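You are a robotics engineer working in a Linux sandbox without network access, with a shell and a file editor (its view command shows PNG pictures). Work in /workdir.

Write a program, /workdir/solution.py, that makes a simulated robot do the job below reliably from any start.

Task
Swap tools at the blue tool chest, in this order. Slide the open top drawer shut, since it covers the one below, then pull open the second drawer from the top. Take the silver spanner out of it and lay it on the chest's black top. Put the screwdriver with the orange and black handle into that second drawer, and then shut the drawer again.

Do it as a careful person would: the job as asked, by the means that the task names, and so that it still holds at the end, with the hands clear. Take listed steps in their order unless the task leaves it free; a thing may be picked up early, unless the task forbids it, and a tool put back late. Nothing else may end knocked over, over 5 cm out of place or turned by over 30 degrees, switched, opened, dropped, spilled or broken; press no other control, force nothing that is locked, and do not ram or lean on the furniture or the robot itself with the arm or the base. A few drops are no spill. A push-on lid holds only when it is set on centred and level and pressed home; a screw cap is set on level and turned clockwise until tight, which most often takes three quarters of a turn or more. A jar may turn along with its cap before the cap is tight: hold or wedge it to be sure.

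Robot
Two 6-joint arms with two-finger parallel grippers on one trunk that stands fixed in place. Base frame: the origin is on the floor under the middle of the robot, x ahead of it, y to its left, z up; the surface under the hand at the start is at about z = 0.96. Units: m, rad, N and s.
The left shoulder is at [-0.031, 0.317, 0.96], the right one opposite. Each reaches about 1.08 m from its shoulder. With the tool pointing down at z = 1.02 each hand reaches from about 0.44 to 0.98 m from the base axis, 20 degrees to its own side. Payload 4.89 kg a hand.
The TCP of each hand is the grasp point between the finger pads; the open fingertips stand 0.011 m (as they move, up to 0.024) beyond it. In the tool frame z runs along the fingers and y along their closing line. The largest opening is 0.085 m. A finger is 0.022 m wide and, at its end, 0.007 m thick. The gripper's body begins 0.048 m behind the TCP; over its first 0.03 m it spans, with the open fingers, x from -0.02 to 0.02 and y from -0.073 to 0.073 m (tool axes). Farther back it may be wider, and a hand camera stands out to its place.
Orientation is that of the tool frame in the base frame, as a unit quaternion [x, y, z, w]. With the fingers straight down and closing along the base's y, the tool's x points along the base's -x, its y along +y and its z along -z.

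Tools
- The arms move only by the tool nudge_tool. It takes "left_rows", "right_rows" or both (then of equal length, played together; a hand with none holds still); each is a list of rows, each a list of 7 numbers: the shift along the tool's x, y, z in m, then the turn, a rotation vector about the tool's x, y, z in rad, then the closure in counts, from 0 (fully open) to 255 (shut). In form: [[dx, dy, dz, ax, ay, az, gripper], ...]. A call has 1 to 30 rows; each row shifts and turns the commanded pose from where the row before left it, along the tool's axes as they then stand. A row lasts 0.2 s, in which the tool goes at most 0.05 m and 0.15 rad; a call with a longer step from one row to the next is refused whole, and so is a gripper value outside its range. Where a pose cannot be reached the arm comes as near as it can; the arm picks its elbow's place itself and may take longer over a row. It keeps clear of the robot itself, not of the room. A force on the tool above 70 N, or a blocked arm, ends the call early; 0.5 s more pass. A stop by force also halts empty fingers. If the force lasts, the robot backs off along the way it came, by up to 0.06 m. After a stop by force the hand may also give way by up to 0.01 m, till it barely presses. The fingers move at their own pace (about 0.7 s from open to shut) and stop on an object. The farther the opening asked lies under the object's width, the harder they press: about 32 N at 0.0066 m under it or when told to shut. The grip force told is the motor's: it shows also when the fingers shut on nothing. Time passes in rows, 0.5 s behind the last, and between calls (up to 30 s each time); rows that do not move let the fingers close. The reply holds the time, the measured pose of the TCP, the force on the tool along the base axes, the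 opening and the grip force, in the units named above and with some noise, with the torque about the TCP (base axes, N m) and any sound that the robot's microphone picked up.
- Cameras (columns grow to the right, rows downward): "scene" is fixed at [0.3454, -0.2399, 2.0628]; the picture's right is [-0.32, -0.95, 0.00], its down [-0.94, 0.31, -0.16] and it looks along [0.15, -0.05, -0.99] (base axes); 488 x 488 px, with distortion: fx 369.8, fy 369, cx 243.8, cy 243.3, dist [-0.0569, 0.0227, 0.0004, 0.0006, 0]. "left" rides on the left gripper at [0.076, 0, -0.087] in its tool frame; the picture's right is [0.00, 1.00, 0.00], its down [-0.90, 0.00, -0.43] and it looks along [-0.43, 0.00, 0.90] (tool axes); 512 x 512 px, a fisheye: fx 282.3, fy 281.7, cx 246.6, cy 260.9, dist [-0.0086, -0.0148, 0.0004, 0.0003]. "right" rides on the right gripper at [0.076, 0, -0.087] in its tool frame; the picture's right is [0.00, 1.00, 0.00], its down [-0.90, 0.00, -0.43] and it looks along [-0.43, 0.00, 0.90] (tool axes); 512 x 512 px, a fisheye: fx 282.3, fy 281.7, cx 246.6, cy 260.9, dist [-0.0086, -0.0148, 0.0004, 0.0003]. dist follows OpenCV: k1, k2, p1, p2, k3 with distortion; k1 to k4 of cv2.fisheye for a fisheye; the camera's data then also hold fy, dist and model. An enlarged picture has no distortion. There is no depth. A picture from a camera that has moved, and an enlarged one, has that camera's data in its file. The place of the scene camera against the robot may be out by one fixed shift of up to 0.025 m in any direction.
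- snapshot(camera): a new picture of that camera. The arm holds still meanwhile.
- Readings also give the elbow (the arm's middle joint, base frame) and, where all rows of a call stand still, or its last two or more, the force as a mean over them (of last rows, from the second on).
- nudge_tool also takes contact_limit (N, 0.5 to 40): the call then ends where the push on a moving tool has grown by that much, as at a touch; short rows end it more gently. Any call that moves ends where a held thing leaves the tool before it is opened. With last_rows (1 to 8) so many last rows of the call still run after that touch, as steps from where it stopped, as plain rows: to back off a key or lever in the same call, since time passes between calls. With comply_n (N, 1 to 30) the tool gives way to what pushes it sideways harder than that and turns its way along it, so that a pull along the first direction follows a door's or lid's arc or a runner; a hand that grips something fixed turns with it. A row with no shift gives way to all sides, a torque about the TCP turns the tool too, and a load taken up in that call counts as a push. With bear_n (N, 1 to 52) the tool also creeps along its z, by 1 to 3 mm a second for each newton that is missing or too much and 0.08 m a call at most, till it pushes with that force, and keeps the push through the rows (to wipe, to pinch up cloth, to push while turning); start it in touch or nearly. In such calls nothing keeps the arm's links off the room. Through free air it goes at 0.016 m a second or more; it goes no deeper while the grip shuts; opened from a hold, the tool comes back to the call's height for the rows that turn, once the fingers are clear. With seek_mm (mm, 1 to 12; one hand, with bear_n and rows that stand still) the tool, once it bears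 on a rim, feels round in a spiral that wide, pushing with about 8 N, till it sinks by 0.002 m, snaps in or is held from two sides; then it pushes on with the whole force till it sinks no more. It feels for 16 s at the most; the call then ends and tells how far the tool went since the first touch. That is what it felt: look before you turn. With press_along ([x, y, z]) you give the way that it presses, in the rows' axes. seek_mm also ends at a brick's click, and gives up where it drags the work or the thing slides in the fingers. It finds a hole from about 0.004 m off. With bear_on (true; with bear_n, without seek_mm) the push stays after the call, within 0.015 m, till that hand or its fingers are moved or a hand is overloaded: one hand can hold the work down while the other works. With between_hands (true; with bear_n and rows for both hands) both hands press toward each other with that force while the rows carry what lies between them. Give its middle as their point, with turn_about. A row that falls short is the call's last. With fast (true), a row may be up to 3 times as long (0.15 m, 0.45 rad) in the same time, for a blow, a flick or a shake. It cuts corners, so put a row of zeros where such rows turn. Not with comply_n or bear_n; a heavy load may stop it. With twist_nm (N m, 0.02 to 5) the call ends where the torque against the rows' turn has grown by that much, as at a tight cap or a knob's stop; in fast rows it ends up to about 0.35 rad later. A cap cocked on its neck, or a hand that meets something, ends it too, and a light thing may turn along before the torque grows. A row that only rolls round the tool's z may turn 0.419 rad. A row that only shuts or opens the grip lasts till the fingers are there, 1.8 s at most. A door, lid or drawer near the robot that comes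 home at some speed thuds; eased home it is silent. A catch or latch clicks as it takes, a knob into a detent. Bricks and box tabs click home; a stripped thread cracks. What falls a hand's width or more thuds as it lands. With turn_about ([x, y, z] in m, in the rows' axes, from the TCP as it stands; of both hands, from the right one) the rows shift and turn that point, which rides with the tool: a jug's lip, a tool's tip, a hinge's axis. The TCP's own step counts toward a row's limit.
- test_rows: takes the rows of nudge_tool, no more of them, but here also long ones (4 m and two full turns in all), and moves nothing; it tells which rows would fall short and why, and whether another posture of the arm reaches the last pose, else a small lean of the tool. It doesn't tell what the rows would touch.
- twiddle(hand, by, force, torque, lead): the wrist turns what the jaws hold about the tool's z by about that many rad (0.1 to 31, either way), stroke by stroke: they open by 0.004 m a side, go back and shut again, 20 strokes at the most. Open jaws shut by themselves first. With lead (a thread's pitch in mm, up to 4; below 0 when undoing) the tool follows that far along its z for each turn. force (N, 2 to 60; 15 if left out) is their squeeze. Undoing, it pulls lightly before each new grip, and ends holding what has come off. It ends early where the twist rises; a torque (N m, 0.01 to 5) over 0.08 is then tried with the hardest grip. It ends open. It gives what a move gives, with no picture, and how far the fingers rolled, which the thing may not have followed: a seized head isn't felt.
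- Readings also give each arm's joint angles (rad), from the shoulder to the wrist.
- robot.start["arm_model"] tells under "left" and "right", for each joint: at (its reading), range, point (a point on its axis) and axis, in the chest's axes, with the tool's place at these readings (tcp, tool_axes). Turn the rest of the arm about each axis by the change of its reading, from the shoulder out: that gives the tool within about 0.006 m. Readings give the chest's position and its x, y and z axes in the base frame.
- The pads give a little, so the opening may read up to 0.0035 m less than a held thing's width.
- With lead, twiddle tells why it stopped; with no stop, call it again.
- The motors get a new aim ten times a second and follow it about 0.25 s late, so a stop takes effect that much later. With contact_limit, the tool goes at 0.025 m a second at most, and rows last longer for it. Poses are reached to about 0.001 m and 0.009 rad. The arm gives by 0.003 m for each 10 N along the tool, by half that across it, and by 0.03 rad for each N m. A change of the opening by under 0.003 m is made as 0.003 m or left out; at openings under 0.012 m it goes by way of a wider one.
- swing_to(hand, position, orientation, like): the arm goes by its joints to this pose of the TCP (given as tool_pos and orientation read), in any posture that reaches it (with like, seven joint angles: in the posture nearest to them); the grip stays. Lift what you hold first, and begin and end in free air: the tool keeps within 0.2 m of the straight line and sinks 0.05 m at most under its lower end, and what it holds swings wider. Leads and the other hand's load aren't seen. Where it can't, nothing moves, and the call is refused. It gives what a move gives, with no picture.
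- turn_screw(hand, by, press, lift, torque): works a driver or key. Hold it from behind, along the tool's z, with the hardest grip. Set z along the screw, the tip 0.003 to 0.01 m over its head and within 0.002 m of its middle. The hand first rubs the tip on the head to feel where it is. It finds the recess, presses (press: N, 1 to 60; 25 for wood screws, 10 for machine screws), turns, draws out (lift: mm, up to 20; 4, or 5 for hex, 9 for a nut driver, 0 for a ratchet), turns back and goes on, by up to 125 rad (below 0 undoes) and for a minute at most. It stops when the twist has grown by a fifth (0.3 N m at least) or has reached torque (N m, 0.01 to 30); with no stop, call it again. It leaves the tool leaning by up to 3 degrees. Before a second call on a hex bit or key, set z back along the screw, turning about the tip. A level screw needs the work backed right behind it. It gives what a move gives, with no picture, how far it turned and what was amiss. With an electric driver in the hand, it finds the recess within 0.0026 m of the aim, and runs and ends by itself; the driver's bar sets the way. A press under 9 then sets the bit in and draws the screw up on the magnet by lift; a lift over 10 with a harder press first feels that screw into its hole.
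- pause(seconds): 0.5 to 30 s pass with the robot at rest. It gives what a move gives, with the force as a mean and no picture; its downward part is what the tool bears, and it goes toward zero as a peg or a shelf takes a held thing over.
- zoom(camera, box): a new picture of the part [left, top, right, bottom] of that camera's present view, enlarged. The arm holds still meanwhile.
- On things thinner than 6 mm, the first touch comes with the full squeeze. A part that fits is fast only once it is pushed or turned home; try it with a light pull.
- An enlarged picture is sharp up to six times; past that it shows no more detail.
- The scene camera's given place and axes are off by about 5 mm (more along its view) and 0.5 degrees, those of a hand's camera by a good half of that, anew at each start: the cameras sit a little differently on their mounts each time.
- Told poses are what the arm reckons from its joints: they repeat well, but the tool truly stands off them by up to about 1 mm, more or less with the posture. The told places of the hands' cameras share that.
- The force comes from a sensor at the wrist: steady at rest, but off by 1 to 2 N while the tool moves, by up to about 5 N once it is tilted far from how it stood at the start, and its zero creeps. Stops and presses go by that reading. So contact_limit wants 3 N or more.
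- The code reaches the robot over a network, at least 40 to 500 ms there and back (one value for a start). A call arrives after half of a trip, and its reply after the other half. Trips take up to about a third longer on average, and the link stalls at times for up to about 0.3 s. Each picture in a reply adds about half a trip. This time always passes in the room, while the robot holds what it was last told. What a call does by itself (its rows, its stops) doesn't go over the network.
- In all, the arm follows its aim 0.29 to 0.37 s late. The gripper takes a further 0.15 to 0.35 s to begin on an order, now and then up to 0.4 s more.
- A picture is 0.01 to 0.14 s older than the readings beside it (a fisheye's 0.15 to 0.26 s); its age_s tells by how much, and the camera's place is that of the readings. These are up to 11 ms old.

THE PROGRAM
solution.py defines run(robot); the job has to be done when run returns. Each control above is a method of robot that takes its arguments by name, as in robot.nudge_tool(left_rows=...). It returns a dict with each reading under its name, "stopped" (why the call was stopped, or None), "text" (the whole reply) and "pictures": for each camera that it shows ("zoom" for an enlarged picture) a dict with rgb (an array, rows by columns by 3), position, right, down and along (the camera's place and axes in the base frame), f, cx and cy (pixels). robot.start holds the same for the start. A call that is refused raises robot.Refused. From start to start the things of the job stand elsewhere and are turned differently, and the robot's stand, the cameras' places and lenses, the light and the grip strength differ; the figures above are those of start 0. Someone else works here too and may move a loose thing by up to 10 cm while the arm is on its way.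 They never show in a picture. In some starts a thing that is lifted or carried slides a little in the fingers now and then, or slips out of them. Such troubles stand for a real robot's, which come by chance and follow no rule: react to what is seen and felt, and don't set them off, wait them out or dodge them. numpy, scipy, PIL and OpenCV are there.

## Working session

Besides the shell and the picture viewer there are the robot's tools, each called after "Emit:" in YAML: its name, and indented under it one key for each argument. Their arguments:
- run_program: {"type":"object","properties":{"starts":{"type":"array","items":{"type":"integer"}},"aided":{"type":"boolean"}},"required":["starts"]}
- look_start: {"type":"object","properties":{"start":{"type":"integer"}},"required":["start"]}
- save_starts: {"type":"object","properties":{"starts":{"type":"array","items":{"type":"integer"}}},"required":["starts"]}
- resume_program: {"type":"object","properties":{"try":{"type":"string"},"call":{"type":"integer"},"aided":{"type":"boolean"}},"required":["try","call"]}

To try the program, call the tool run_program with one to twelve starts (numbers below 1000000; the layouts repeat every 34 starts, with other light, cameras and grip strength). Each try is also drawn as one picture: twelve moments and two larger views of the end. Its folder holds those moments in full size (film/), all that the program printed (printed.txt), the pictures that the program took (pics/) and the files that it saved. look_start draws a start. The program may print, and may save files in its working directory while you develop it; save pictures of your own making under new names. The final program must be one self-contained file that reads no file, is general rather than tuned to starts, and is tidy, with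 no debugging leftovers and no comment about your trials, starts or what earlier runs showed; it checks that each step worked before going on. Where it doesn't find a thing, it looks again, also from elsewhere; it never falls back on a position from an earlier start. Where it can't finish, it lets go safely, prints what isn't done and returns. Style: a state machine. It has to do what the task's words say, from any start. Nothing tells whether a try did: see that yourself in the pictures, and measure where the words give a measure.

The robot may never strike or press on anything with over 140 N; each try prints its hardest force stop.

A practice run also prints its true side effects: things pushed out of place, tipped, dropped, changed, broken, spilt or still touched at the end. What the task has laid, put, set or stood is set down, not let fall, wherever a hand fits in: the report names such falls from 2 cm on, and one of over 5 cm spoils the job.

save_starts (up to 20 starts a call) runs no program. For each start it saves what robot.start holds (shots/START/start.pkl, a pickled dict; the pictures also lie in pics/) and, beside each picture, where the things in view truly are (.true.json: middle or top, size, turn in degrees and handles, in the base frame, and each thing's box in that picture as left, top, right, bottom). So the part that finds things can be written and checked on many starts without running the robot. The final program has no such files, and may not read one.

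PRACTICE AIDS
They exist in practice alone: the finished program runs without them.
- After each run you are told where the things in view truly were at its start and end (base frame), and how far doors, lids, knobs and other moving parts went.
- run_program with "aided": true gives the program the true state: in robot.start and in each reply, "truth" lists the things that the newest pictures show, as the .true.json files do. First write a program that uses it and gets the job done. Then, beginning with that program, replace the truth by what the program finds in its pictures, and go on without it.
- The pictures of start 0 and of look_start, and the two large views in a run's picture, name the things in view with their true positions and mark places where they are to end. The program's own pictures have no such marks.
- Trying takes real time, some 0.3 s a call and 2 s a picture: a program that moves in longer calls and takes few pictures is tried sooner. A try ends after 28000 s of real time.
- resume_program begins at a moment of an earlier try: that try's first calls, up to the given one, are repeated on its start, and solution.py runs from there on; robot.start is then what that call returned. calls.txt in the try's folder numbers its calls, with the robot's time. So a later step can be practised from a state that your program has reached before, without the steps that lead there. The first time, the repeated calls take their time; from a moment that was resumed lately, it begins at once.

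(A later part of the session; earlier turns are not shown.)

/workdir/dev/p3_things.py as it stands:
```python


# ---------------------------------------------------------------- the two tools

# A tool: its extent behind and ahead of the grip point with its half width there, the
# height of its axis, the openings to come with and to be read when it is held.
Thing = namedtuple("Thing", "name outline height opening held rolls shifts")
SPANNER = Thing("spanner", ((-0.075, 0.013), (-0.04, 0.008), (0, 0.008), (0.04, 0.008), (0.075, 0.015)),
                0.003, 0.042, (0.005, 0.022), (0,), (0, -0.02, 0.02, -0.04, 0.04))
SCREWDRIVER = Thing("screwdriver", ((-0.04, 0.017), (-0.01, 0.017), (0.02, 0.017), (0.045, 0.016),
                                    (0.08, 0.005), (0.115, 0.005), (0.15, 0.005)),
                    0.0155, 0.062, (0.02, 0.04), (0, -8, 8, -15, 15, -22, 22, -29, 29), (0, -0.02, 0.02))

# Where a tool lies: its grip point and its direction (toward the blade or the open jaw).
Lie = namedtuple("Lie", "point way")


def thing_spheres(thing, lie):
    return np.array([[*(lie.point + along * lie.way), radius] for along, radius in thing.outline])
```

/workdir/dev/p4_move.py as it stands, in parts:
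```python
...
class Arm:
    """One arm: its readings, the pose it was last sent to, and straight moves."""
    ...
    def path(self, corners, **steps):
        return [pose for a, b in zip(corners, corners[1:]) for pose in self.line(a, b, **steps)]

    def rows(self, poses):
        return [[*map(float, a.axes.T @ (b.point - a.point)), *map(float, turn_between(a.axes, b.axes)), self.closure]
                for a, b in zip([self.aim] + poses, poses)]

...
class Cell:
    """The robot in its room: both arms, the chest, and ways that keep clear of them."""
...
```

View /workdir/runs/009_start0/film.png

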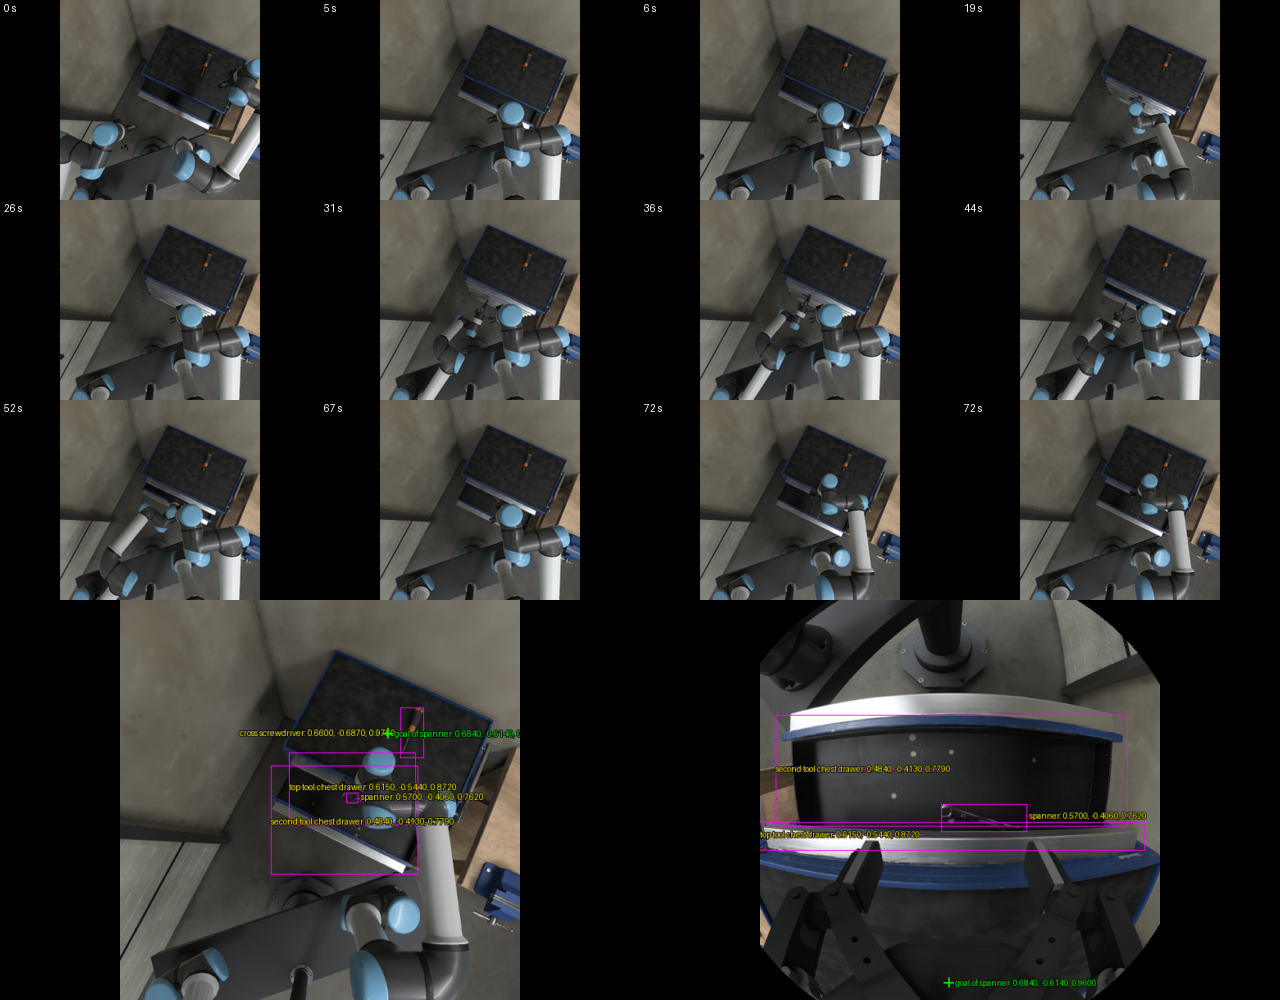

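```bash
cd /workdir/dev; cat > trace.py <<'EOF'


_T = open('trace.txt', 'w')
_print = print
def print(*a, **k):
    _print(*a, file=_T); _T.flush()
    s = ' '.join(map(str, a))
    if not s.startswith((' ', 'state', 'short', 'grip 0', 'drawn')):
        _print(s[:200])
_nudge = Cell.nudge
def _nudge2(self, **a):
    r = _nudge(self, **a); l = self.reading
    for h in ('left', 'right'):
        if h + '_rows' in a:
            extra = [x for x in l['text'].split('\n') if not x.startswith(('left', 'right', 'chest', 'clock', 'stopped'))]
            print('   ', l['clock'], h[0], len(a[h + '_rows']), a.get('contact_limit', ''), l[h + '_tool_pos'], 'F', l[h + '_contact_force'], 'w', l[h + '_gripper_width'], l[h + '_grip_force'], 'q', np.round(np.delete(l[h + '_joint angles'], 2), 2).tolist(), (r or '')[:90], extra or '')
    return r
Cell.nudge = _nudge2
_agrees = Arm.agrees
def _agrees2(self, corners):
    r = _agrees(self, corners)
    if not r: print('    disagrees', self.side, [c.point.round(3).tolist() for c in corners], self.cell.robot.test_rows(**{self.side + "_rows": self.rows(self.path([self.aim] + corners, step=0.4, turn_step=1.0))})['text'])
    return r
Arm.agrees = _agrees2
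EOF
cat p1_core.py p2_see.py p3_things.py p4_move.py p5_job.py aid.py trace.py > ../solution.py
```

```text
(no output)
```

Emit:
run_program:
  starts: [5,7,8,9,10,12,13,14,16,17,18,19]
  aided: true

```text
start 5: the program ran to its end; ended at 205 s after 107 calls; force stops 0; side effects: none; picture: runs/010_start5/film.png
truly, at the start (base frame, m): top tool chest drawer middle [0.699, 0.1, 0.872], slid to 0.12 (shut 0.0, open 0.375); tool chest top top [0.918, 0.1, 0.96], turned -90.0 degrees; cross screwdriver middle [0.92, 0.088, 0.975], turned 141.0 degrees
truly, at the end (base frame, m): top tool chest drawer middle [0.819, 0.1, 0.872], slid to -0.0 (shut 0.0, open 0.375); second tool chest drawer middle [0.819, 0.1, 0.779], slid to -0.0 (shut 0.0, open 0.375); spanner middle [0.848, -0.103, 0.964], turned -32.0 degrees; tool chest top top [0.918, 0.1, 0.96], turned -90.0 degrees; cross screwdriver middle [0.86, 0.175, 0.774], turned 125.0 degrees; vice screw bar middle [0.458, -0.53, 0.926], turned to -0.0 degrees (shut 0.0, open 200.0); vice jaw middle [0.532, -0.53, 0.95], slid to -0.0 (shut 0.0, open 0.08)
truly, parts that move: top tool chest drawer slides from 0 (shut) to 375 (open) mm: 120 at the start, 0 to 120 on the way, -0 at the end; vice screw bar turns from 0 (shut) to 200 (open) degrees: -0 at the start, -0 to -0 on the way, -0 at the end; vice jaw slides from 0 (shut) to 80 (open) mm: -0 at the start, -0 to -0 on the way, -0 at the end; fifth tool chest drawer slides from 0 (shut) to 375 (open) mm: 0 at the start, 0 to 0 on the way, 0 at the end; second tool chest drawer slides from 0 (shut) to 375 (open) mm: 347.9 at the start, 0 to 347.9 on the way, -0 at the end
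moved Lie(point=array([0.95700569, 0.05766388, 0.9755    ]), way=array([-0.77714596,  0.62932039,  0.        ])) Lie(point=array([0.91000569, 0.13566388, 0.9755    ]), way=array([-0.77714596,  0.62932

start 7: the program ran to its end; ended at 218 s after 100 calls; force stops 0; side effects: none; picture: runs/010_start7/film.png
truly, at the start (base frame, m): top tool chest drawer middle [0.749, 0.05, 0.872], slid to 0.12 (shut 0.0, open 0.375); tool chest top top [0.968, 0.05, 0.96], turned -90.0 degrees; cross screwdriver middle [0.916, 0.137, 0.975], turned -10.0 degrees
truly, at the end (base frame, m): top tool chest drawer middle [0.869, 0.05, 0.872], slid to -0.0 (shut 0.0, open 0.375); second tool chest drawer middle [0.869, 0.05, 0.779], slid to -0.0 (shut 0.0, open 0.375); spanner middle [0.821, -0.112, 0.964], turned 91.0 degrees; tool chest top top [0.968, 0.05, 0.96], turned -90.0 degrees; cross screwdriver middle [0.964, 0.079, 0.774], turned -84.0 degrees
truly, parts that move: top tool chest drawer slides from 0 (shut) to 375 (open) mm: 120 at the start, 0 to 120 on the way, -0 at the end; fourth tool chest drawer slides from 0 (shut) to 375 (open) mm: 0 at the start, 0 to 0 on the way, 0 at the end; fifth tool chest drawer slides from 0 (shut) to 375 (open) mm: 0 at the start, 0 to 0 on the way, 0 at the end; second tool chest drawer slides from 0 (shut) to 375 (open) mm: 348.9 at the start, 0 to 348.9 on the way, -0 at the end

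start 8: the program ran to its end; ended at 208 s after 130 calls; force stops 0; side effects: none; picture: runs/010_start8/film.png
truly, at the start (base frame, m): top tool chest drawer middle [0.699, 0.05, 0.872], slid to 0.12 (shut 0.0, open 0.375); tool chest top top [0.918, 0.05, 0.96], turned -90.0 degrees; cross screwdriver middle [0.86, 0.046, 0.975], turned -170.0 degrees
truly, at the end (base frame, m): top tool chest drawer middle [0.819, 0.05, 0.872], slid to -0.0 (shut 0.0, open 0.375); second tool chest drawer middle [0.819, 0.05, 0.779], slid to -0.0 (shut 0.0, open 0.375); spanner middle [0.847, -0.154, 0.964], turned 18.0 degrees; tool chest top top [0.918, 0.05, 0.96], turned -90.0 degrees; cross screwdriver middle [0.862, 0.005, 0.774], turned -125.0 degrees; vice screw bar middle [0.458, -0.58, 0.926], turned to -0.0 degrees (shut 0.0, open 200.0); vice jaw middle [0.533, -0.58, 0.95], slid to -0.0 (shut 0.0, open 0.08)
truly, parts that move: top tool chest drawer slides from 0 (shut) to 375 (open) mm: 120 at the start, 0 to 120 on the way, -0 at the end; vice screw bar turns from 0 (shut) to 200 (open) degrees: -0 at the start, -0 to -0 on the way, -0 at the end; vice jaw slides from 0 (shut) to 80 (open) mm: -0 at the start, -0 to -0 on the way, -0 at the end; fifth tool chest drawer slides from 0 (shut) to 375 (open) mm: 0 at the start, 0 to 0 on the way, 0 at the end; second tool chest drawer slides from 0 (shut) to 375 (open) mm: 349.1 at the start, -0 to 349.1 on the way, -0 at the end; third tool chest drawer slides from 0 (shut) to 375 (open) mm: 0 at the start, 0 to 0 on the way, 0 at the end
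lost it
lost it

start 9: the program ran to its end; ended at 168 s after 98 calls; force stops 0; side effects: none; picture: runs/010_start9/film.png
truly, at the start (base frame, m): top tool chest drawer middle [0.699, 0.05, 0.872], slid to 0.12 (shut 0.0, open 0.375); tool chest top top [0.918, 0.05, 0.96], turned -90.0 degrees; cross screwdriver middle [0.937, -0.002, 0.975], turned 49.0 degrees
truly, at the end (base frame, m): top tool chest drawer middle [0.819, 0.05, 0.872], slid to -0.0 (shut 0.0, open 0.375); second tool chest drawer middle [0.819, 0.05, 0.779], slid to -0.0 (shut 0.0, open 0.375); spanner middle [0.823, 0.168, 0.964], turned -113.0 degrees; tool chest top top [0.918, 0.05, 0.96], turned -90.0 degrees; cross screwdriver middle [0.897, 0.013, 0.774], turned 80.0 degrees; vice screw bar middle [0.458, -0.58, 0.926], turned to -0.0 degrees (shut 0.0, open 200.0); vice jaw middle [0.533, -0.58, 0.95], slid to -0.0 (shut 0.0, open 0.08)
truly, parts that move: top tool chest drawer slides from 0 (shut) to 375 (open) mm: 120 at the start, 0 to 120 on the way, -0 at the end; vice screw bar turns from 0 (shut) to 200 (open) degrees: -0 at the start, -0 to -0 on the way, -0 at the end; vice jaw slides from 0 (shut) to 80 (open) mm: -0 at the start, -0 to -0 on the way, -0 at the end; fifth tool chest drawer slides from 0 (shut) to 375 (open) mm: 0 at the start, 0 to 0 on the way, 0 at the end; second tool chest drawer slides from 0 (shut) to 375 (open) mm: 348.7 at the start, -0 to 348.7 on the way, -0 at the end

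start 10: the program ran to its end; ended at 219 s after 120 calls; force stops 0; side effects: none; picture: runs/010_start10/film.png
truly, at the start (base frame, m): top tool chest drawer middle [0.699, 0.0, 0.872], slid to 0.12 (shut 0.0, open 0.375); tool chest top top [0.918, 0.0, 0.96], turned -90.0 degrees; cross screwdriver middle [0.897, 0.128, 0.975], turned 11.0 degrees
truly, at the end (base frame, m): top tool chest drawer middle [0.819, 0.0, 0.872], slid to -0.0 (shut 0.0, open 0.375); second tool chest drawer middle [0.819, 0.0, 0.779], slid to -0.0 (shut 0.0, open 0.375); spanner middle [0.821, -0.161, 0.964], turned 120.0 degrees; tool chest top top [0.918, 0.0, 0.96], turned -90.0 degrees; cross screwdriver middle [0.888, 0.121, 0.771], turned 63.0 degrees
truly, parts that move: top tool chest drawer slides from 0 (shut) to 375 (open) mm: 120 at the start, 0 to 120 on the way, -0 at the end; second tool chest drawer slides from 0 (shut) to 375 (open) mm: 349.7 at the start, 0 to 349.7 on the way, -0 at the end
lost it
moved Lie(point=array([0.85083464, 0.11871728, 0.9755    ]), way=array([0.98162718, 0.190809  , 0.        ])) Lie(point=array([0.8149507 , 0.16294076, 0.9755    ]), way=array([0.9945219 , 0.10452846,

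start 12: the program ran to its end; ended at 174 s after 96 calls; force stops 0; side effects: none; picture: runs/010_start12/film.png
truly, at the start (base frame, m): top tool chest drawer middle [0.699, 0.05, 0.872], slid to 0.12 (shut 0.0, open 0.375); tool chest top top [0.918, 0.05, 0.96], turned -90.0 degrees; cross screwdriver middle [0.763, 0.02, 0.975], turned 98.0 degrees
truly, at the end (base frame, m): top tool chest drawer middle [0.819, 0.05, 0.872], slid to 0.0 (shut 0.0, open 0.375); second tool chest drawer middle [0.819, 0.05, 0.779], slid to -0.0 (shut 0.0, open 0.375); spanner middle [0.945, -0.146, 0.964], turned 38.0 degrees; tool chest top top [0.918, 0.05, 0.96], turned -90.0 degrees; cross screwdriver middle [0.881, 0.02, 0.771], turned 100.0 degrees; vice screw bar middle [0.458, -0.58, 0.926], turned to -0.0 degrees (shut 0.0, open 200.0); vice jaw middle [0.533, -0.58, 0.95], slid to -0.0 (shut 0.0, open 0.08)
truly, parts that move: top tool chest drawer slides from 0 (shut) to 375 (open) mm: 120 at the start, -0 to 120 on the way, 0 at the end; vice screw bar turns from 0 (shut) to 200 (open) degrees: -0 at the start, -0 to -0 on the way, -0 at the end; vice jaw slides from 0 (shut) to 80 (open) mm: -0 at the start, -0 to -0 on the way, -0 at the end; fifth tool chest drawer slides from 0 (shut) to 375 (open) mm: 0 at the start, 0 to 0 on the way, 0 at the end; second tool chest drawer slides from 0 (shut) to 375 (open) mm: 348.7 at the start, 0 to 348.7 on the way, -0 at the end

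start 13: the program ran to its end; ended at 239 s after 131 calls; force stops 0; side effects: none; picture: runs/010_start13/film.png
truly, at the start (base frame, m): top tool chest drawer middle [0.699, 0.1, 0.872], slid to 0.12 (shut 0.0, open 0.375); second tool chest drawer middle [0.819, 0.1, 0.779], slid to 0.0 (shut 0.0, open 0.375); tool chest top top [0.918, 0.1, 0.96], turned -90.0 degrees; cross screwdriver middle [0.899, 0.113, 0.975], turned -115.0 degrees
truly, at the end (base frame, m): top tool chest drawer middle [0.819, 0.1, 0.872], slid to -0.0 (shut 0.0, open 0.375); second tool chest drawer middle [0.819, 0.1, 0.779], slid to -0.0 (shut 0.0, open 0.375); spanner middle [0.849, -0.141, 0.964], turned -176.0 degrees; tool chest top top [0.918, 0.1, 0.96], turned -90.0 degrees; cross screwdriver middle [0.866, 0.099, 0.774], turned -114.0 degrees; vice screw bar middle [0.458, -0.53, 0.926], turned to -0.0 degrees (shut 0.0, open 200.0); vice jaw middle [0.532, -0.53, 0.95], slid to -0.0 (shut 0.0, open 0.08)
truly, parts that move: top tool chest drawer slides from 0 (shut) to 375 (open) mm: 120 at the start, 0 to 120 on the way, -0 at the end; second tool chest drawer slides from 0 (shut) to 375 (open) mm: 0 at the start, 0 to 348 on the way, -0 at the end; vice screw bar turns from 0 (shut) to 200 (open) degrees: -0 at the start, -0 to -0 on the way, -0 at the end; vice jaw slides from 0 (shut) to 80 (open) mm: -0 at the start, -0 to -0 on the way, -0 at the end; fifth tool chest drawer slides from 0 (shut) to 375 (open) mm: 0 at the start, 0 to 0 on the way, 0 at the end
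lost it
lost it

start 14: the program ran to its end; ended at 360 s after 187 calls; force stops 0; side effects: cross screwdriver was let fall 4 cm into its place; picture: runs/010_start14/film.png
truly, at the start (base frame, m): top tool chest drawer middle [0.749, 0.1, 0.872], slid to 0.12 (shut 0.0, open 0.375); tool chest top top [0.968, 0.1, 0.96], turned -90.0 degrees; cross screwdriver middle [0.861, 0.181, 0.975], turned -89.0 degrees
truly, at the end (base frame, m): top tool chest drawer middle [0.869, 0.1, 0.872], slid to -0.0 (shut 0.0, open 0.375); second tool chest drawer middle [0.52, 0.1, 0.779], slid to 0.3493 (shut 0.0, open 0.375); spanner middle [0.82, -0.105, 0.964], turned 120.0 degrees; tool chest top top [0.968, 0.1, 0.96], turned -90.0 degrees; cross screwdriver middle [0.694, 0.131, 0.771], turned -100.0 degrees; second tool chest drawer inside top [0.61, 0.1, 0.759], turned -90.0 degrees; third tool chest drawer middle [0.869, 0.1, 0.685], slid to 0.0 (shut 0.0, open 0.375); fourth tool chest drawer middle [0.869, 0.1, 0.592], slid to 0.0 (shut 0.0, open 0.375); vice screw bar middle [0.508, -0.53, 0.926], turned to -0.0 degrees (shut 0.0, open 200.0); vice jaw middle [0.582, -0.53, 0.95], slid to -0.0 (shut 0.0, open 0.08)
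truly, parts that move: top tool chest drawer slides from 0 (shut) to 375 (open) mm: 120 at the start, 0 to 120 on the way, -0 at the end; vice screw bar turns from 0 (shut) to 200 (open) degrees: -0 at the start, -0 to -0 on the way, -0 at the end; vice jaw slides from 0 (shut) to 80 (open) mm: -0 at the start, -0 to -0 on the way, -0 at the end; fourth tool chest drawer slides from 0 (shut) to 375 (open) mm: 0 at the start, 0 to 0 on the way, 0 at the end; fifth tool chest drawer slides from 0 (shut) to 375 (open) mm: 0 at the start, 0 to 0 on the way, 0 at the end; second tool chest drawer slides from 0 (shut) to 375 (open) mm: 349.2 at the start, 349.2 to 349.3 on the way, 349.3 at the end; third tool chest drawer slides from 0 (shut) to 375 (open) mm: 0 at the start, 0 to 0 on the way, 0 at the end
carry: no place
carry: no place
lost it
Not done: put the screwdriver into the second drawer; shut the second drawer

start 16: the program ran to its end; ended at 212 s after 116 calls; force stops 1, the hardest at 89 N; side effects: chest spanner was dropped, not set down; picture: runs/010_start16/film.png
truly, at the start (base frame, m): top tool chest drawer middle [0.749, 0.1, 0.872], slid to 0.12 (shut 0.0, open 0.375); tool chest top top [0.968, 0.1, 0.96], turned -90.0 degrees; cross screwdriver middle [0.867, 0.017, 0.975], turned -34.0 degrees
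truly, at the end (base frame, m): top tool chest drawer middle [0.869, 0.1, 0.872], slid to 0.0 (shut 0.0, open 0.375); second tool chest drawer middle [0.869, 0.1, 0.779], slid to -0.0 (shut 0.0, open 0.375); spanner middle [1.001, 0.217, 0.762], turned -95.0 degrees; tool chest top top [0.968, 0.1, 0.96], turned -90.0 degrees; cross screwdriver middle [0.893, -0.026, 0.771], turned -65.0 degrees; vice screw bar middle [0.508, -0.53, 0.926], turned to -0.0 degrees (shut 0.0, open 200.0); vice jaw middle [0.582, -0.53, 0.95], slid to -0.0 (shut 0.0, open 0.08)
truly, parts that move: top tool chest drawer slides from 0 (shut) to 375 (open) mm: 120 at the start, -0 to 120 on the way, 0 at the end; vice screw bar turns from 0 (shut) to 200 (open) degrees: -0 at the start, -0 to -0 on the way, -0 at the end; vice jaw slides from 0 (shut) to 80 (open) mm: -0 at the start, -0 to -0 on the way, -0 at the end; fourth tool chest drawer slides from 0 (shut) to 375 (open) mm: 0 at the start, 0 to 0 on the way, 0 at the end; fifth tool chest drawer slides from 0 (shut) to 375 (open) mm: 0 at the start, 0 to 0 on the way, 0 at the end; second tool chest drawer slides from 0 (shut) to 375 (open) mm: 347.5 at the start, 0 to 347.5 on the way, -0 at the end; third tool chest drawer slides from 0 (shut) to 375 (open) mm: 0 at the start, 0 to 0 on the way, 0 at the end

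start 17: the program ran to its end; ended at 171 s after 98 calls; force stops 0; side effects: none; picture: runs/010_start17/film.png
truly, at the start (base frame, m): top tool chest drawer middle [0.699, 0.0, 0.872], slid to 0.12 (shut 0.0, open 0.375); tool chest top top [0.918, 0.0, 0.96], turned -90.0 degrees; cross screwdriver middle [0.8, 0.082, 0.975], turned 170.0 degrees; flat screwdriver middle [0.691, -0.135, 0.867], turned -90.0 degrees
truly, at the end (base frame, m): top tool chest drawer middle [0.819, 0.0, 0.872], slid to -0.0 (shut 0.0, open 0.375); second tool chest drawer middle [0.819, 0.0, 0.779], slid to -0.0 (shut 0.0, open 0.375); spanner middle [0.847, -0.168, 0.964], turned 154.0 degrees; tool chest top top [0.918, 0.0, 0.96], turned -90.0 degrees; cross screwdriver middle [0.861, 0.114, 0.774], turned 123.0 degrees
truly, parts that move: top tool chest drawer slides from 0 (shut) to 375 (open) mm: 120 at the start, 0 to 120 on the way, -0 at the end; fifth tool chest drawer slides from 0 (shut) to 375 (open) mm: 0 at the start, 0 to 0 on the way, 0 at the end; second tool chest drawer slides from 0 (shut) to 375 (open) mm: 348.4 at the start, 0 to 348.4 on the way, -0 at the end; third tool chest drawer slides from 0 (shut) to 375 (open) mm: 0 at the start, 0 to 0 on the way, 0 at the end

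start 18: the program ran to its end; ended at 205 s after 120 calls; force stops 0; side effects: none; picture: runs/010_start18/film.png
truly, at the start (base frame, m): top tool chest drawer middle [0.699, 0.1, 0.872], slid to 0.12 (shut 0.0, open 0.375); tool chest top top [0.918, 0.1, 0.96], turned -90.0 degrees; cross screwdriver middle [0.791, 0.119, 0.975], turned 28.0 degrees
truly, at the end (base frame, m): top tool chest drawer middle [0.819, 0.1, 0.872], slid to -0.0 (shut 0.0, open 0.375); second tool chest drawer middle [0.819, 0.1, 0.779], slid to -0.0 (shut 0.0, open 0.375); spanner middle [0.846, -0.143, 0.964], turned 174.0 degrees; tool chest top top [0.918, 0.1, 0.96], turned -90.0 degrees; cross screwdriver middle [0.816, 0.145, 0.766], turned 87.0 degrees; vice screw bar middle [0.458, -0.53, 0.926], turned to -0.0 degrees (shut 0.0, open 200.0); vice jaw middle [0.533, -0.53, 0.95], slid to -0.0 (shut 0.0, open 0.08)
truly, parts that move: top tool chest drawer slides from 0 (shut) to 375 (open) mm: 120 at the start, 0 to 120 on the way, -0 at the end; vice screw bar turns from 0 (shut) to 200 (open) degrees: -0 at the start, -0 to -0 on the way, -0 at the end; vice jaw slides from 0 (shut) to 80 (open) mm: -0 at the start, -0 to -0 on the way, -0 at the end; fourth tool chest drawer slides from 0 (shut) to 375 (open) mm: 0 at the start, 0 to 0 on the way, 0 at the end; fifth tool chest drawer slides from 0 (shut) to 375 (open) mm: 0 at the start, 0 to 0 on the way, 0 at the end; second tool chest drawer slides from 0 (shut) to 375 (open) mm: 349.4 at the start, -0 to 349.4 on the way, -0 at the end
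lost it

start 19: the program ran to its end; ended at 183 s after 97 calls; force stops 0; side effects: none; picture: runs/010_start19/film.png
truly, at the start (base frame, m): top tool chest drawer middle [0.699, 0.05, 0.872], slid to 0.12 (shut 0.0, open 0.375); tool chest top top [0.918, 0.05, 0.96], turned -90.0 degrees; cross screwdriver middle [0.786, 0.079, 0.975], turned 108.0 degrees; flat screwdriver middle [0.712, -0.085, 0.867], turned -90.0 degrees
truly, at the end (base frame, m): top tool chest drawer middle [0.819, 0.05, 0.872], slid to -0.0 (shut 0.0, open 0.375); second tool chest drawer middle [0.819, 0.05, 0.779], slid to -0.0 (shut 0.0, open 0.375); spanner middle [0.873, 0.247, 0.964], turned -39.0 degrees; tool chest top top [0.918, 0.05, 0.96], turned -90.0 degrees; cross screwdriver middle [0.876, 0.095, 0.774], turned 105.0 degrees; vice screw bar middle [0.458, -0.58, 0.926], turned to -0.0 degrees (shut 0.0, open 200.0); vice jaw middle [0.533, -0.58, 0.95], slid to -0.0 (shut 0.0, open 0.08)
truly, parts that move: top tool chest drawer slides from 0 (shut) to 375 (open) mm: 120 at the start, -0 to 120 on the way, -0 at the end; vice screw bar turns from 0 (shut) to 200 (open) degrees: -0 at the start, -0 to -0 on the way, -0 at the end; vice jaw slides from 0 (shut) to 80 (open) mm: -0 at the start, -0 to -0 on the way, -0 at the end; fifth tool chest drawer slides from 0 (shut) to 375 (open) mm: 0 at the start, 0 to 0 on the way, 0 at the end; second tool chest drawer slides from 0 (shut) to 375 (open) mm: 349.7 at the start, 0 to 349.7 on the way, -0 at the end; third tool chest drawer slides from 0 (shut) to 375 (open) mm: 0 at the start, 0 to 0 on the way, 0 at the end
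```

```bash
cd /workdir; awk '/state grip spanner/{f=1} f' runs/010_start16/trace.txt | head -48 | cut -c1-250
```

```text
state grip spanner 79.3
    83.8 r 14  [0.3626, -0.3395, 1.2818] F [0.5, 0.6, 0.7] w 0.0853 0.3 q [-0.18, -0.41, 1.52, 1.11, 1.57, -0.18]  
    89.2 l 22  [0.6488, 0.2699, 0.8188] F [0.1, 0.0, -0.3] w 0.0416 0.0 q [-0.31, 0.6, 1.92, 2.18, 0.66, 1.16]  
    90.2 l 1  [0.6485, 0.2701, 0.8191] F [0.0, 0.0, -0.2] w 0.0416 0.1 q [-0.31, 0.6, 1.92, 2.19, 0.66, 1.16]  
    91.7 l 1  [0.6508, 0.2479, 0.8071] F [-0.2, -0.1, -0.3] w 0.0416 0.1 q [-0.28, 0.64, 1.93, 2.28, 0.64, 1.22]  
    93.9 l 1 5 [0.6531, 0.2198, 0.7875] F [0.1, 0.5, -0.4] w 0.0416 0.1 q [-0.23, 0.69, 1.93, 2.41, 0.62, 1.3]  
    96.6 l 11 4 [0.6544, 0.2084, 0.7803] F [0.1, -0.1, 0.1] w 0.0416 0.0 q [-0.21, 0.71, 1.93, 2.45, 0.62, 1.34] stopped in row 10 (left hand): the force on the tool changed by as much as was asked; the  
short -0.002379860449906782
    97.6 l 1  [0.6542, 0.211, 0.7805] F [0.6, -0.2, -0.2] w 0.0416 0.1 q [-0.22, 0.71, 1.93, 2.45, 0.62, 1.33]  
    99.2 l 1  [0.6543, 0.2113, 0.7814] F [-0.6, -0.9, 4.3] w 0.0132 26.9 q [-0.22, 0.71, 1.93, 2.44, 0.62, 1.33]  
grip 0.0132
state carry spanner 99.2
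    101.2 l 6  [0.651, 0.2514, 0.8086] F [-0.5, -0.6, -1.2] w 0.0132 26.7 q [-0.29, 0.63, 1.93, 2.27, 0.64, 1.21]  
    103.5 l 19  [0.6441, 0.2454, 0.8678] F [1.7, 0.0, -5.8] w 0.0132 27.1 q [-0.29, 0.55, 1.85, 1.89, 0.58, 1.16] stopped in row 6 (left hand): the force on the tool passed its limit at 89 N (the readings ['stops so far: 1, the hardest at 89 N']
    105.0 l 7 5 [0.6455, 0.2454, 0.8672] F [0.3, -0.3, -1.5] w 0.0132 27.3 q [-0.29, 0.55, 1.86, 1.91, 0.58, 1.17] stopped in row 1 (left hand): the force on the tool changed by as much as was asked; the c ['stops so far: 1, the hardest at 89 N']
short 0.016026596012732354 0.0132
    106.4 l 1  [0.644, 0.2438, 0.8655] F [-1.1, -3.7, -6.5] w 0.0328 0.0 q [-0.29, 0.55, 1.86, 1.91, 0.58, 1.16]  ['stops so far: 1, the hardest at 89 N']
    108.0 l 4  [0.6113, 0.293, 0.9076] F [0.2, -0.9, -0.7] w 0.0335 0.0 q [-0.39, 0.42, 1.9, 1.72, 0.64, 1.02]  ['stops so far: 1, the hardest at 89 N']
    109.8 l 1  [0.6114, 0.2928, 0.9076] F [0.3, -1.0, -0.9] w 0.0848 0.0 q [-0.39, 0.42, 1.9, 1.72, 0.64, 1.02]  ['stops so far: 1, the hardest at 89 N']
state find_thing screwdriver 109.8
    117.0 l 29  [0.7739, 0.0886, 1.246] F [0.1, 1.2, -0.7] w 0.0848 0.0 q [0.3, 0.56, 0.72, 1.64, 1.68, 0.26]  ['stops so far: 1, the hardest at 89 N']
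    118.0 l 1  [0.7737, 0.0885, 1.2463] F [-0.4, 1.2, -0.5] w 0.0848 0.0 q [0.3, 0.56, 0.72, 1.65, 1.68, 0.26]  ['stops so far: 1, the hardest at 89 N']
state grip screwdriver 118.0
    120.8 l 8  [0.8213, 0.0456, 1.0489] F [-0.1, 0.1, 0.1] w 0.062 0.1 q [0.29, 0.89, 0.55, 1.52, 1.54, -0.31]  ['stops so far: 1, the hardest at 89 N']
    121.9 l 1  [0.8213, 0.0456, 1.0489] F [-0.1, 0.4, 0.2] w 0.062 0.1 q [0.29, 0.88, 0.55, 1.52, 1.54, -0.3]  ['stops so far: 1, the hardest at 89 N']
    123.2 l 1  [0.823, 0.0436, 1.0241] F [0.0, -0.3, 0.0] w 0.062 0.1 q [0.29, 0.88, 0.62, 1.58, 1.54, -0.3]  ['stops so far: 1, the hardest at 89 N']
    125.5 l 1 5 [0.8251, 0.0434, 0.9897] F [0.7, 0.1, 0.8] w 0.062 0.1 q [0.29, 0.89, 0.7, 1.67, 1.54, -0.3]  ['stops so far: 1, the hardest at 89 N']
    127.8 l 10 4 [0.8261, 0.0422, 0.9792] F [0.4, -0.1, 1.7] w 0.062 0.4 q [0.29, 0.89, 0.71, 1.69, 1.54, -0.3] stopped in row 8 (left hand): the force on the tool changed by as much as was asked; the c ['stops so far: 1, the hardest at 89 N']
short -0.00029114940010492574
    128.8 l 1  [0.826, 0.0422, 0.9791] F [0.6, -0.6, 2.9] w 0.062 0.9 q [0.29, 0.89, 0.71, 1.69, 1.54, -0.3]  ['stops so far: 1, the hardest at 89 N']
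    131.5 l 1  [0.8253, 0.0413, 0.9845] F [1.3, 0.2, 0.9] w 0.0 20.3 q [0.3, 0.89, 0.7, 1.68, 1.54, -0.3] stopped in row 1 (left hand): the held thing left the tool; the commanded pose is now the  ['stops so far: 1, the hardest at 89 N']
grip 0.0
    133.1 l 1  [0.8252, 0.0415, 0.984] F [0.6, 0.4, -0.1] w 0.0624 0.1 q [0.3, 0.89, 0.71, 1.68, 1.54, -0.3]  ['stops so far: 1, the hardest at 89 N']
    134.8 l 4  [0.8202, 0.0445, 1.0536] F [0.2, 0.2, -0.9] w 0.0624 0.0 q [0.29, 0.88, 0.55, 1.51, 1.54, -0.3]  ['stops so far: 1, the hardest at 89 N']
state find_thing screwdriver 134.8
    137.4 l 8  [0.774, 0.0896, 1.2464] F [0.0, 0.4, -0.9] w 0.0853 0.1 q [0.3, 0.56, 0.72, 1.64, 1.68, 0.26]  ['stops so far: 1, the hardest at 89 N']
    138.4 l 1  [0.7739, 0.0894, 1.2465] F [0.1, 0.4, -0.3] w 0.0853 0.1 q [0.3, 0.56, 0.72, 1.64, 1.68, 0.26]  ['stops so far: 1, the hardest at 89 N']
state grip screwdriver 138.4
    142.4 l 13  [0.3595, 0.3394, 1.2792] F [0.2, -0.5, 0.4] w 0.0853 0.0 q [-0.19, -0.42, 1.53, 1.12, 1.56, -0.19]  ['stops so far: 1, the hardest at 89 N']
    146.4 r 15  [0.821, -0.0503, 1.0476] F [-0.3, 0.4, 0.3] w 0.0624 0.0 q [0.31, 0.93, 0.46, 1.44, 1.64, 0.9]  ['stops so far: 1, the hardest at 89 N']
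    147.4 r 1  [0.8216, -0.0505, 1.0471] F [-0.3, 0.1, 0.9] w 0.0624 0.0 q [0.31, 0.93, 0.47, 1.44, 1.64, 0.9]  ['stops so far: 1, the hardest at 89 N']
    148.7 r 1  [0.8235, -0.0524, 1.0218] F [0.1, 0.3, 0.9] w 0.0624 0.2 q [0.31, 0.92, 0.55, 1.52, 1.64, 0.9]  ['stops so far: 1, the hardest at 89 N']
    150.8 r 1 5 [0.8267, -0.0533, 0.9896] F [-0.1, 0.6, 0.6] w 0.0624 0.0 q [0.31, 0.92, 0.64, 1.61, 1.64, 0.9]  ['stops so far: 1, the hardest at 89 N']
    153.3 r 10 4 [0.8275, -0.0536, 0.978] F [-0.9, 0.6, 1.5] w 0.0624 0.2 q [0.31, 0.92, 0.66, 1.64, 1.64, 0.9] stopped in row 9 (right hand): the force on the tool changed by as much as was asked; the  ['stops so far: 1, the hardest at 89 N']
short -0.0015292563299679996
    154.4 r 1  [0.8275, -0.0536, 0.978] F [0.4, 1.0, 2.8] w 0.0624 0.2 q [0.31, 0.92, 0.67, 1.64, 1.64, 0.9]  ['stops so far: 1, the hardest at 89 N']
    157.2 r 1  [0.827, -0.0538, 0.9831] F [-2.7, -0.5, 12.4] w 0.0335 26.9 q [0.31, 0.92, 0.66, 1.63, 1.64, 0.9]  ['stops so far: 1, the hardest at 89 N']
grip 0.0335
```

```bash
cd /workdir; awk '/state grip screwdriver/{f=1} f' runs/010_start14/trace.txt | cut -c1-210 | head -75
```

```text
state grip screwdriver 160.0
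    164.9 l 17  [0.8609, 0.2275, 1.0491] F [0.3, -0.8, 0.3] w 0.0625 0.2 q [0.07, 0.87, 0.56, 1.43, 1.56, -1.49]  
    166.1 l 1  [0.861, 0.2277, 1.0491] F [0.3, -1.0, 0.4] w 0.0625 0.0 q [0.07, 0.87, 0.56, 1.43, 1.56, -1.49]  
    167.5 l 1  [0.861, 0.2276, 1.0242] F [0.9, -0.4, -0.3] w 0.0625 0.0 q [0.07, 0.86, 0.64, 1.5, 1.56, -1.49]  
    169.8 l 1 5 [0.861, 0.2276, 0.9897] F [0.1, -0.6, 0.0] w 0.0625 0.1 q [0.07, 0.85, 0.74, 1.59, 1.56, -1.49]  
    172.5 l 11 4 [0.861, 0.2274, 0.9785] F [0.7, -0.6, 1.2] w 0.0625 0.0 q [0.07, 0.86, 0.76, 1.62, 1.56, -1.49] stopped in row 9 (left hand): the force on the tool changed by as much as was asked; the c 
short -0.00013487193748029647
    173.6 l 1  [0.861, 0.2274, 0.9785] F [0.9, -0.8, 2.9] w 0.0625 0.2 q [0.07, 0.86, 0.76, 1.62, 1.56, -1.49]  
    176.7 l 1  [0.8604, 0.2276, 0.9834] F [-3.0, -0.3, 11.9] w 0.0333 36.9 q [0.07, 0.86, 0.75, 1.61, 1.57, -1.49]  
grip 0.0333
state carry screwdriver 176.7
    178.8 l 6  [0.8607, 0.2275, 1.0272] F [-0.1, -0.9, -0.8] w 0.0333 36.9 q [0.07, 0.86, 0.63, 1.49, 1.57, -1.49]  
    182.4 l 18  [0.6145, 0.2155, 1.0118] F [-0.2, -0.6, 0.3] w 0.0 21.2 q [0.12, 0.24, 1.63, 1.87, 1.57, -1.44] stopped in row 11 (left hand): the held thing left the tool; the commanded pose is now the 
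lost it
state find_thing screwdriver 182.4
    186.9 l 17  [0.7734, 0.0961, 1.2464] F [0.7, 0.4, 0.6] w 0.0847 0.0 q [0.29, 0.54, 0.74, 1.66, 1.67, 0.26]  
    188.1 l 1  [0.7734, 0.0963, 1.2466] F [1.0, 0.4, 0.6] w 0.0847 0.0 q [0.28, 0.54, 0.75, 1.66, 1.67, 0.26]  
state grip screwdriver 188.1
    194.5 l 19  [0.658, 0.1849, 0.854] F [1.4, 0.3, 1.3] w 0.0448 0.0 q [0.16, 0.48, 2.04, 3.03, 1.57, 1.57]  
    195.6 l 1  [0.6582, 0.1851, 0.8537] F [1.4, 0.3, 1.3] w 0.0448 0.0 q [0.16, 0.48, 2.04, 3.03, 1.57, 1.57]  
    197.2 l 1  [0.6706, 0.183, 0.8319] F [0.3, 0.0, 1.7] w 0.0448 0.1 q [0.16, 0.55, 2.01, 3.06, 1.57, 1.57]  
    199.1 l 1 5 [0.6779, 0.182, 0.8184] F [1.0, -0.1, 1.5] w 0.0448 0.0 q [0.16, 0.59, 2.0, 3.1, 1.57, 1.57] stopped in row 1 (left hand): the force on the tool changed by as much as was asked; the c 
    200.3 l 11 4 [0.6779, 0.1819, 0.8184] F [0.8, -0.4, 1.1] w 0.0448 0.1 q [0.17, 0.59, 2.0, 3.1, 1.57, 1.58] stopped in row 2 (left hand): the force on the tool changed by as much as was asked; the c 
short 0.02945695056972252
    201.5 l 1  [0.6777, 0.1819, 0.8177] F [0.1, 0.0, 1.4] w 0.0448 0.1 q [0.17, 0.59, 2.0, 3.09, 1.58, 1.58]  
    203.2 l 1  [0.6777, 0.1818, 0.8176] F [0.9, 0.0, 1.2] w 0.0 30.8 q [0.17, 0.59, 2.0, 3.09, 1.58, 1.58]  
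grip 0.0
    205.3 l 1  [0.6777, 0.1818, 0.8176] F [1.1, -0.4, 1.5] w 0.0444 0.1 q [0.17, 0.59, 2.0, 3.09, 1.58, 1.58]  
    207.0 l 4  [0.645, 0.1871, 0.8783] F [1.1, -0.3, 0.9] w 0.0444 0.0 q [0.17, 0.41, 2.07, 2.99, 1.58, 1.58]  
state find_thing screwdriver 207.0
    212.4 l 21  [0.7777, 0.0947, 1.2455] F [0.4, 0.3, 0.2] w 0.0851 0.0 q [0.29, 0.57, 0.7, 1.62, 1.67, 0.26]  
    213.6 l 1  [0.7776, 0.0949, 1.2458] F [0.2, 0.2, 0.4] w 0.0851 0.1 q [0.29, 0.56, 0.7, 1.62, 1.67, 0.26]  
state grip screwdriver 213.6
    219.9 l 19  [0.6596, 0.1856, 0.8543] F [0.8, 0.0, 1.7] w 0.0451 0.1 q [0.16, 0.48, 2.04, 3.04, 1.57, 1.57]  
    221.0 l 1  [0.6593, 0.1854, 0.8535] F [0.6, -0.1, 1.6] w 0.0451 0.0 q [0.16, 0.48, 2.04, 3.04, 1.57, 1.57]  
    222.5 l 1  [0.6721, 0.1841, 0.8321] F [0.8, -0.1, 0.8] w 0.0451 0.0 q [0.16, 0.55, 2.01, 3.07, 1.57, 1.57]  
    224.6 l 1 5 [0.68, 0.1821, 0.8139] F [-3.3, 0.1, -0.3] w 0.0451 0.1 q [0.17, 0.61, 2.0, 3.14, 1.58, 1.58] stopped in row 1 (left hand): the force on the tool changed by as much as was asked; the c 
    225.8 l 11 4 [0.6797, 0.1819, 0.8136] F [-3.2, -0.1, -0.5] w 0.0451 0.0 q [0.17, 0.61, 2.0, 3.13, 1.58, 1.58] stopped in row 3 (left hand): the force on the tool changed by as much as was asked; the c 
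short 0.02439686251866719
    227.0 l 1  [0.6798, 0.1825, 0.8135] F [-6.3, 1.9, 0.0] w 0.0451 0.0 q [0.17, 0.61, 2.0, 3.13, 1.58, 1.57]  
    229.4 l 1  [0.6815, 0.1822, 0.8134] F [0.7, 0.3, 0.9] w 0.0 29.3 q [0.16, 0.6, 1.99, 3.1, 1.58, 1.58]  
grip 0.0
    231.3 l 1  [0.681, 0.1818, 0.8049] F [-1.6, -1.3, -19.5] w 0.0433 0.0 q [0.16, 0.62, 1.98, 3.1, 1.57, 1.58]  
    233.1 l 4  [0.6468, 0.1877, 0.8739] F [0.9, 0.0, 1.0] w 0.0448 0.0 q [0.17, 0.42, 2.07, 3.0, 1.58, 1.58]  
state find_thing screwdriver 233.1
    238.4 l 21  [0.7736, 0.0955, 1.2477] F [0.7, 0.2, 1.0] w 0.0847 0.1 q [0.29, 0.55, 0.73, 1.65, 1.67, 0.26]  
    239.5 l 1  [0.7738, 0.0958, 1.2472] F [0.6, 0.5, 1.0] w 0.0847 0.0 q [0.29, 0.55, 0.74, 1.65, 1.67, 0.26]  
state grip screwdriver 239.5
    245.8 l 19  [0.6581, 0.1852, 0.8547] F [0.8, 0.0, 1.3] w 0.0448 0.1 q [0.17, 0.48, 2.04, 3.02, 1.57, 1.57]  
    247.0 l 1  [0.6581, 0.1853, 0.8549] F [1.0, 0.1, 1.3] w 0.0448 0.1 q [0.17, 0.48, 2.04, 3.02, 1.57, 1.57]  
    248.5 l 1  [0.6709, 0.1832, 0.8326] F [0.2, 0.0, 1.1] w 0.0448 0.1 q [0.16, 0.55, 2.01, 3.06, 1.57, 1.57]  
    250.6 l 1 5 [0.6792, 0.1814, 0.8136] F [-2.1, -0.6, -0.3] w 0.0448 0.1 q [0.17, 0.6, 2.0, 3.11, 1.57, 1.58] stopped in row 1 (left hand): the force on the tool changed by as much as was asked; the c 
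    252.0 l 11 4 [0.6798, 0.1817, 0.8127] F [-1.1, 0.6, 0.0] w 0.0448 0.1 q [0.17, 0.61, 2.0, 3.13, 1.58, 1.58] stopped in row 4 (left hand): the force on the tool changed by as much as was asked; the c 
short 0.023546652514591242
    253.2 l 1  [0.6793, 0.1817, 0.8129] F [-6.0, 0.7, 0.2] w 0.0448 0.1 q [0.17, 0.61, 2.0, 3.12, 1.58, 1.58]  
    254.9 l 1  [0.6814, 0.1811, 0.8132] F [0.8, 0.2, 1.0] w 0.0 30.7 q [0.17, 0.6, 1.98, 3.09, 1.57, 1.57]  
grip 0.0
    256.8 l 1  [0.6805, 0.1812, 0.805] F [-2.2, -0.5, -17.6] w 0.0429 0.0 q [0.16, 0.62, 1.98, 3.09, 1.57, 1.57]  
    258.6 l 4  [0.6466, 0.1864, 0.8731] F [1.3, -0.5, 1.5] w 0.0444 0.1 q [0.17, 0.42, 2.06, 2.99, 1.57, 1.57]  
state find_thing screwdriver 258.6
    263.9 l 21  [0.7732, 0.0967, 1.247] F [0.8, -0.2, 1.2] w 0.0851 0.1 q [0.29, 0.54, 0.74, 1.66, 1.68, 0.26]  
    265.1 l 1  [0.7732, 0.0968, 1.2468] F [0.4, -0.4, 1.0] w 0.0851 0.1 q [0.29, 0.54, 0.75, 1.66, 1.68, 0.26]  
state grip screwdriver 265.1
    271.4 l 19  [0.6579, 0.1849, 0.8541] F [0.9, 0.1, 1.7] w 0.0451 0.0 q [0.17, 0.48, 2.04, 3.03, 1.58, 1.58]  
    272.5 l 1  [0.6578, 0.1849, 0.8541] F [0.9, 0.5, 1.7] w 0.0451 0.1 q [0.17, 0.48, 2.04, 3.03, 1.58, 1.58]  
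    274.0 l 1  [0.67, 0.183, 0.8325] F [1.4, -0.1, 1.9] w 0.0451 0.1 q [0.17, 0.55, 2.01, 3.06, 1.58, 1.58]  
    276.2 l 1 5 [0.6805, 0.1808, 0.8102] F [-3.1, -0.6, -0.6] w 0.0451 0.1 q [0.17, 0.61, 1.99, 3.13, 1.58, 1.59] stopped in row 1 (left hand): the force on the tool changed by as much as was asked; the c 
    277.5 l 11 4 [0.6802, 0.1807, 0.8105] F [-2.7, 0.3, 0.4] w 0.0451 0.0 q [0.17, 0.61, 1.99, 3.13, 1.58, 1.59] stopped in row 3 (left hand): the force on the tool changed by as much as was asked; the c 
short 0.0213551119015647
    278.6 l 1  [0.6806, 0.1807, 0.8103] F [-3.9, -0.3, 1.3] w 0.0451 0.4 q [0.17, 0.61, 1.99, 3.13, 1.58, 1.59]  
    281.1 l 1  [0.6817, 0.1815, 0.8101] F [1.1, 0.3, 1.7] w 0.0 28.3 q [0.17, 0.61, 1.98, 3.1, 1.58, 1.59]  
grip 0.0
    282.8 l 1  [0.6812, 0.1813, 0.8048] F [-1.3, -0.4, -12.5] w 0.044 0.1 q [0.17, 0.62, 1.98, 3.1, 1.58, 1.59]  
    284.5 l 4  [0.6474, 0.1866, 0.8707] F [1.2, -0.6, 1.2] w 0.0448 0.1 q [0.17, 0.43, 2.06, 3.0, 1.58, 1.59]  
state find_thing screwdriver 284.5
```

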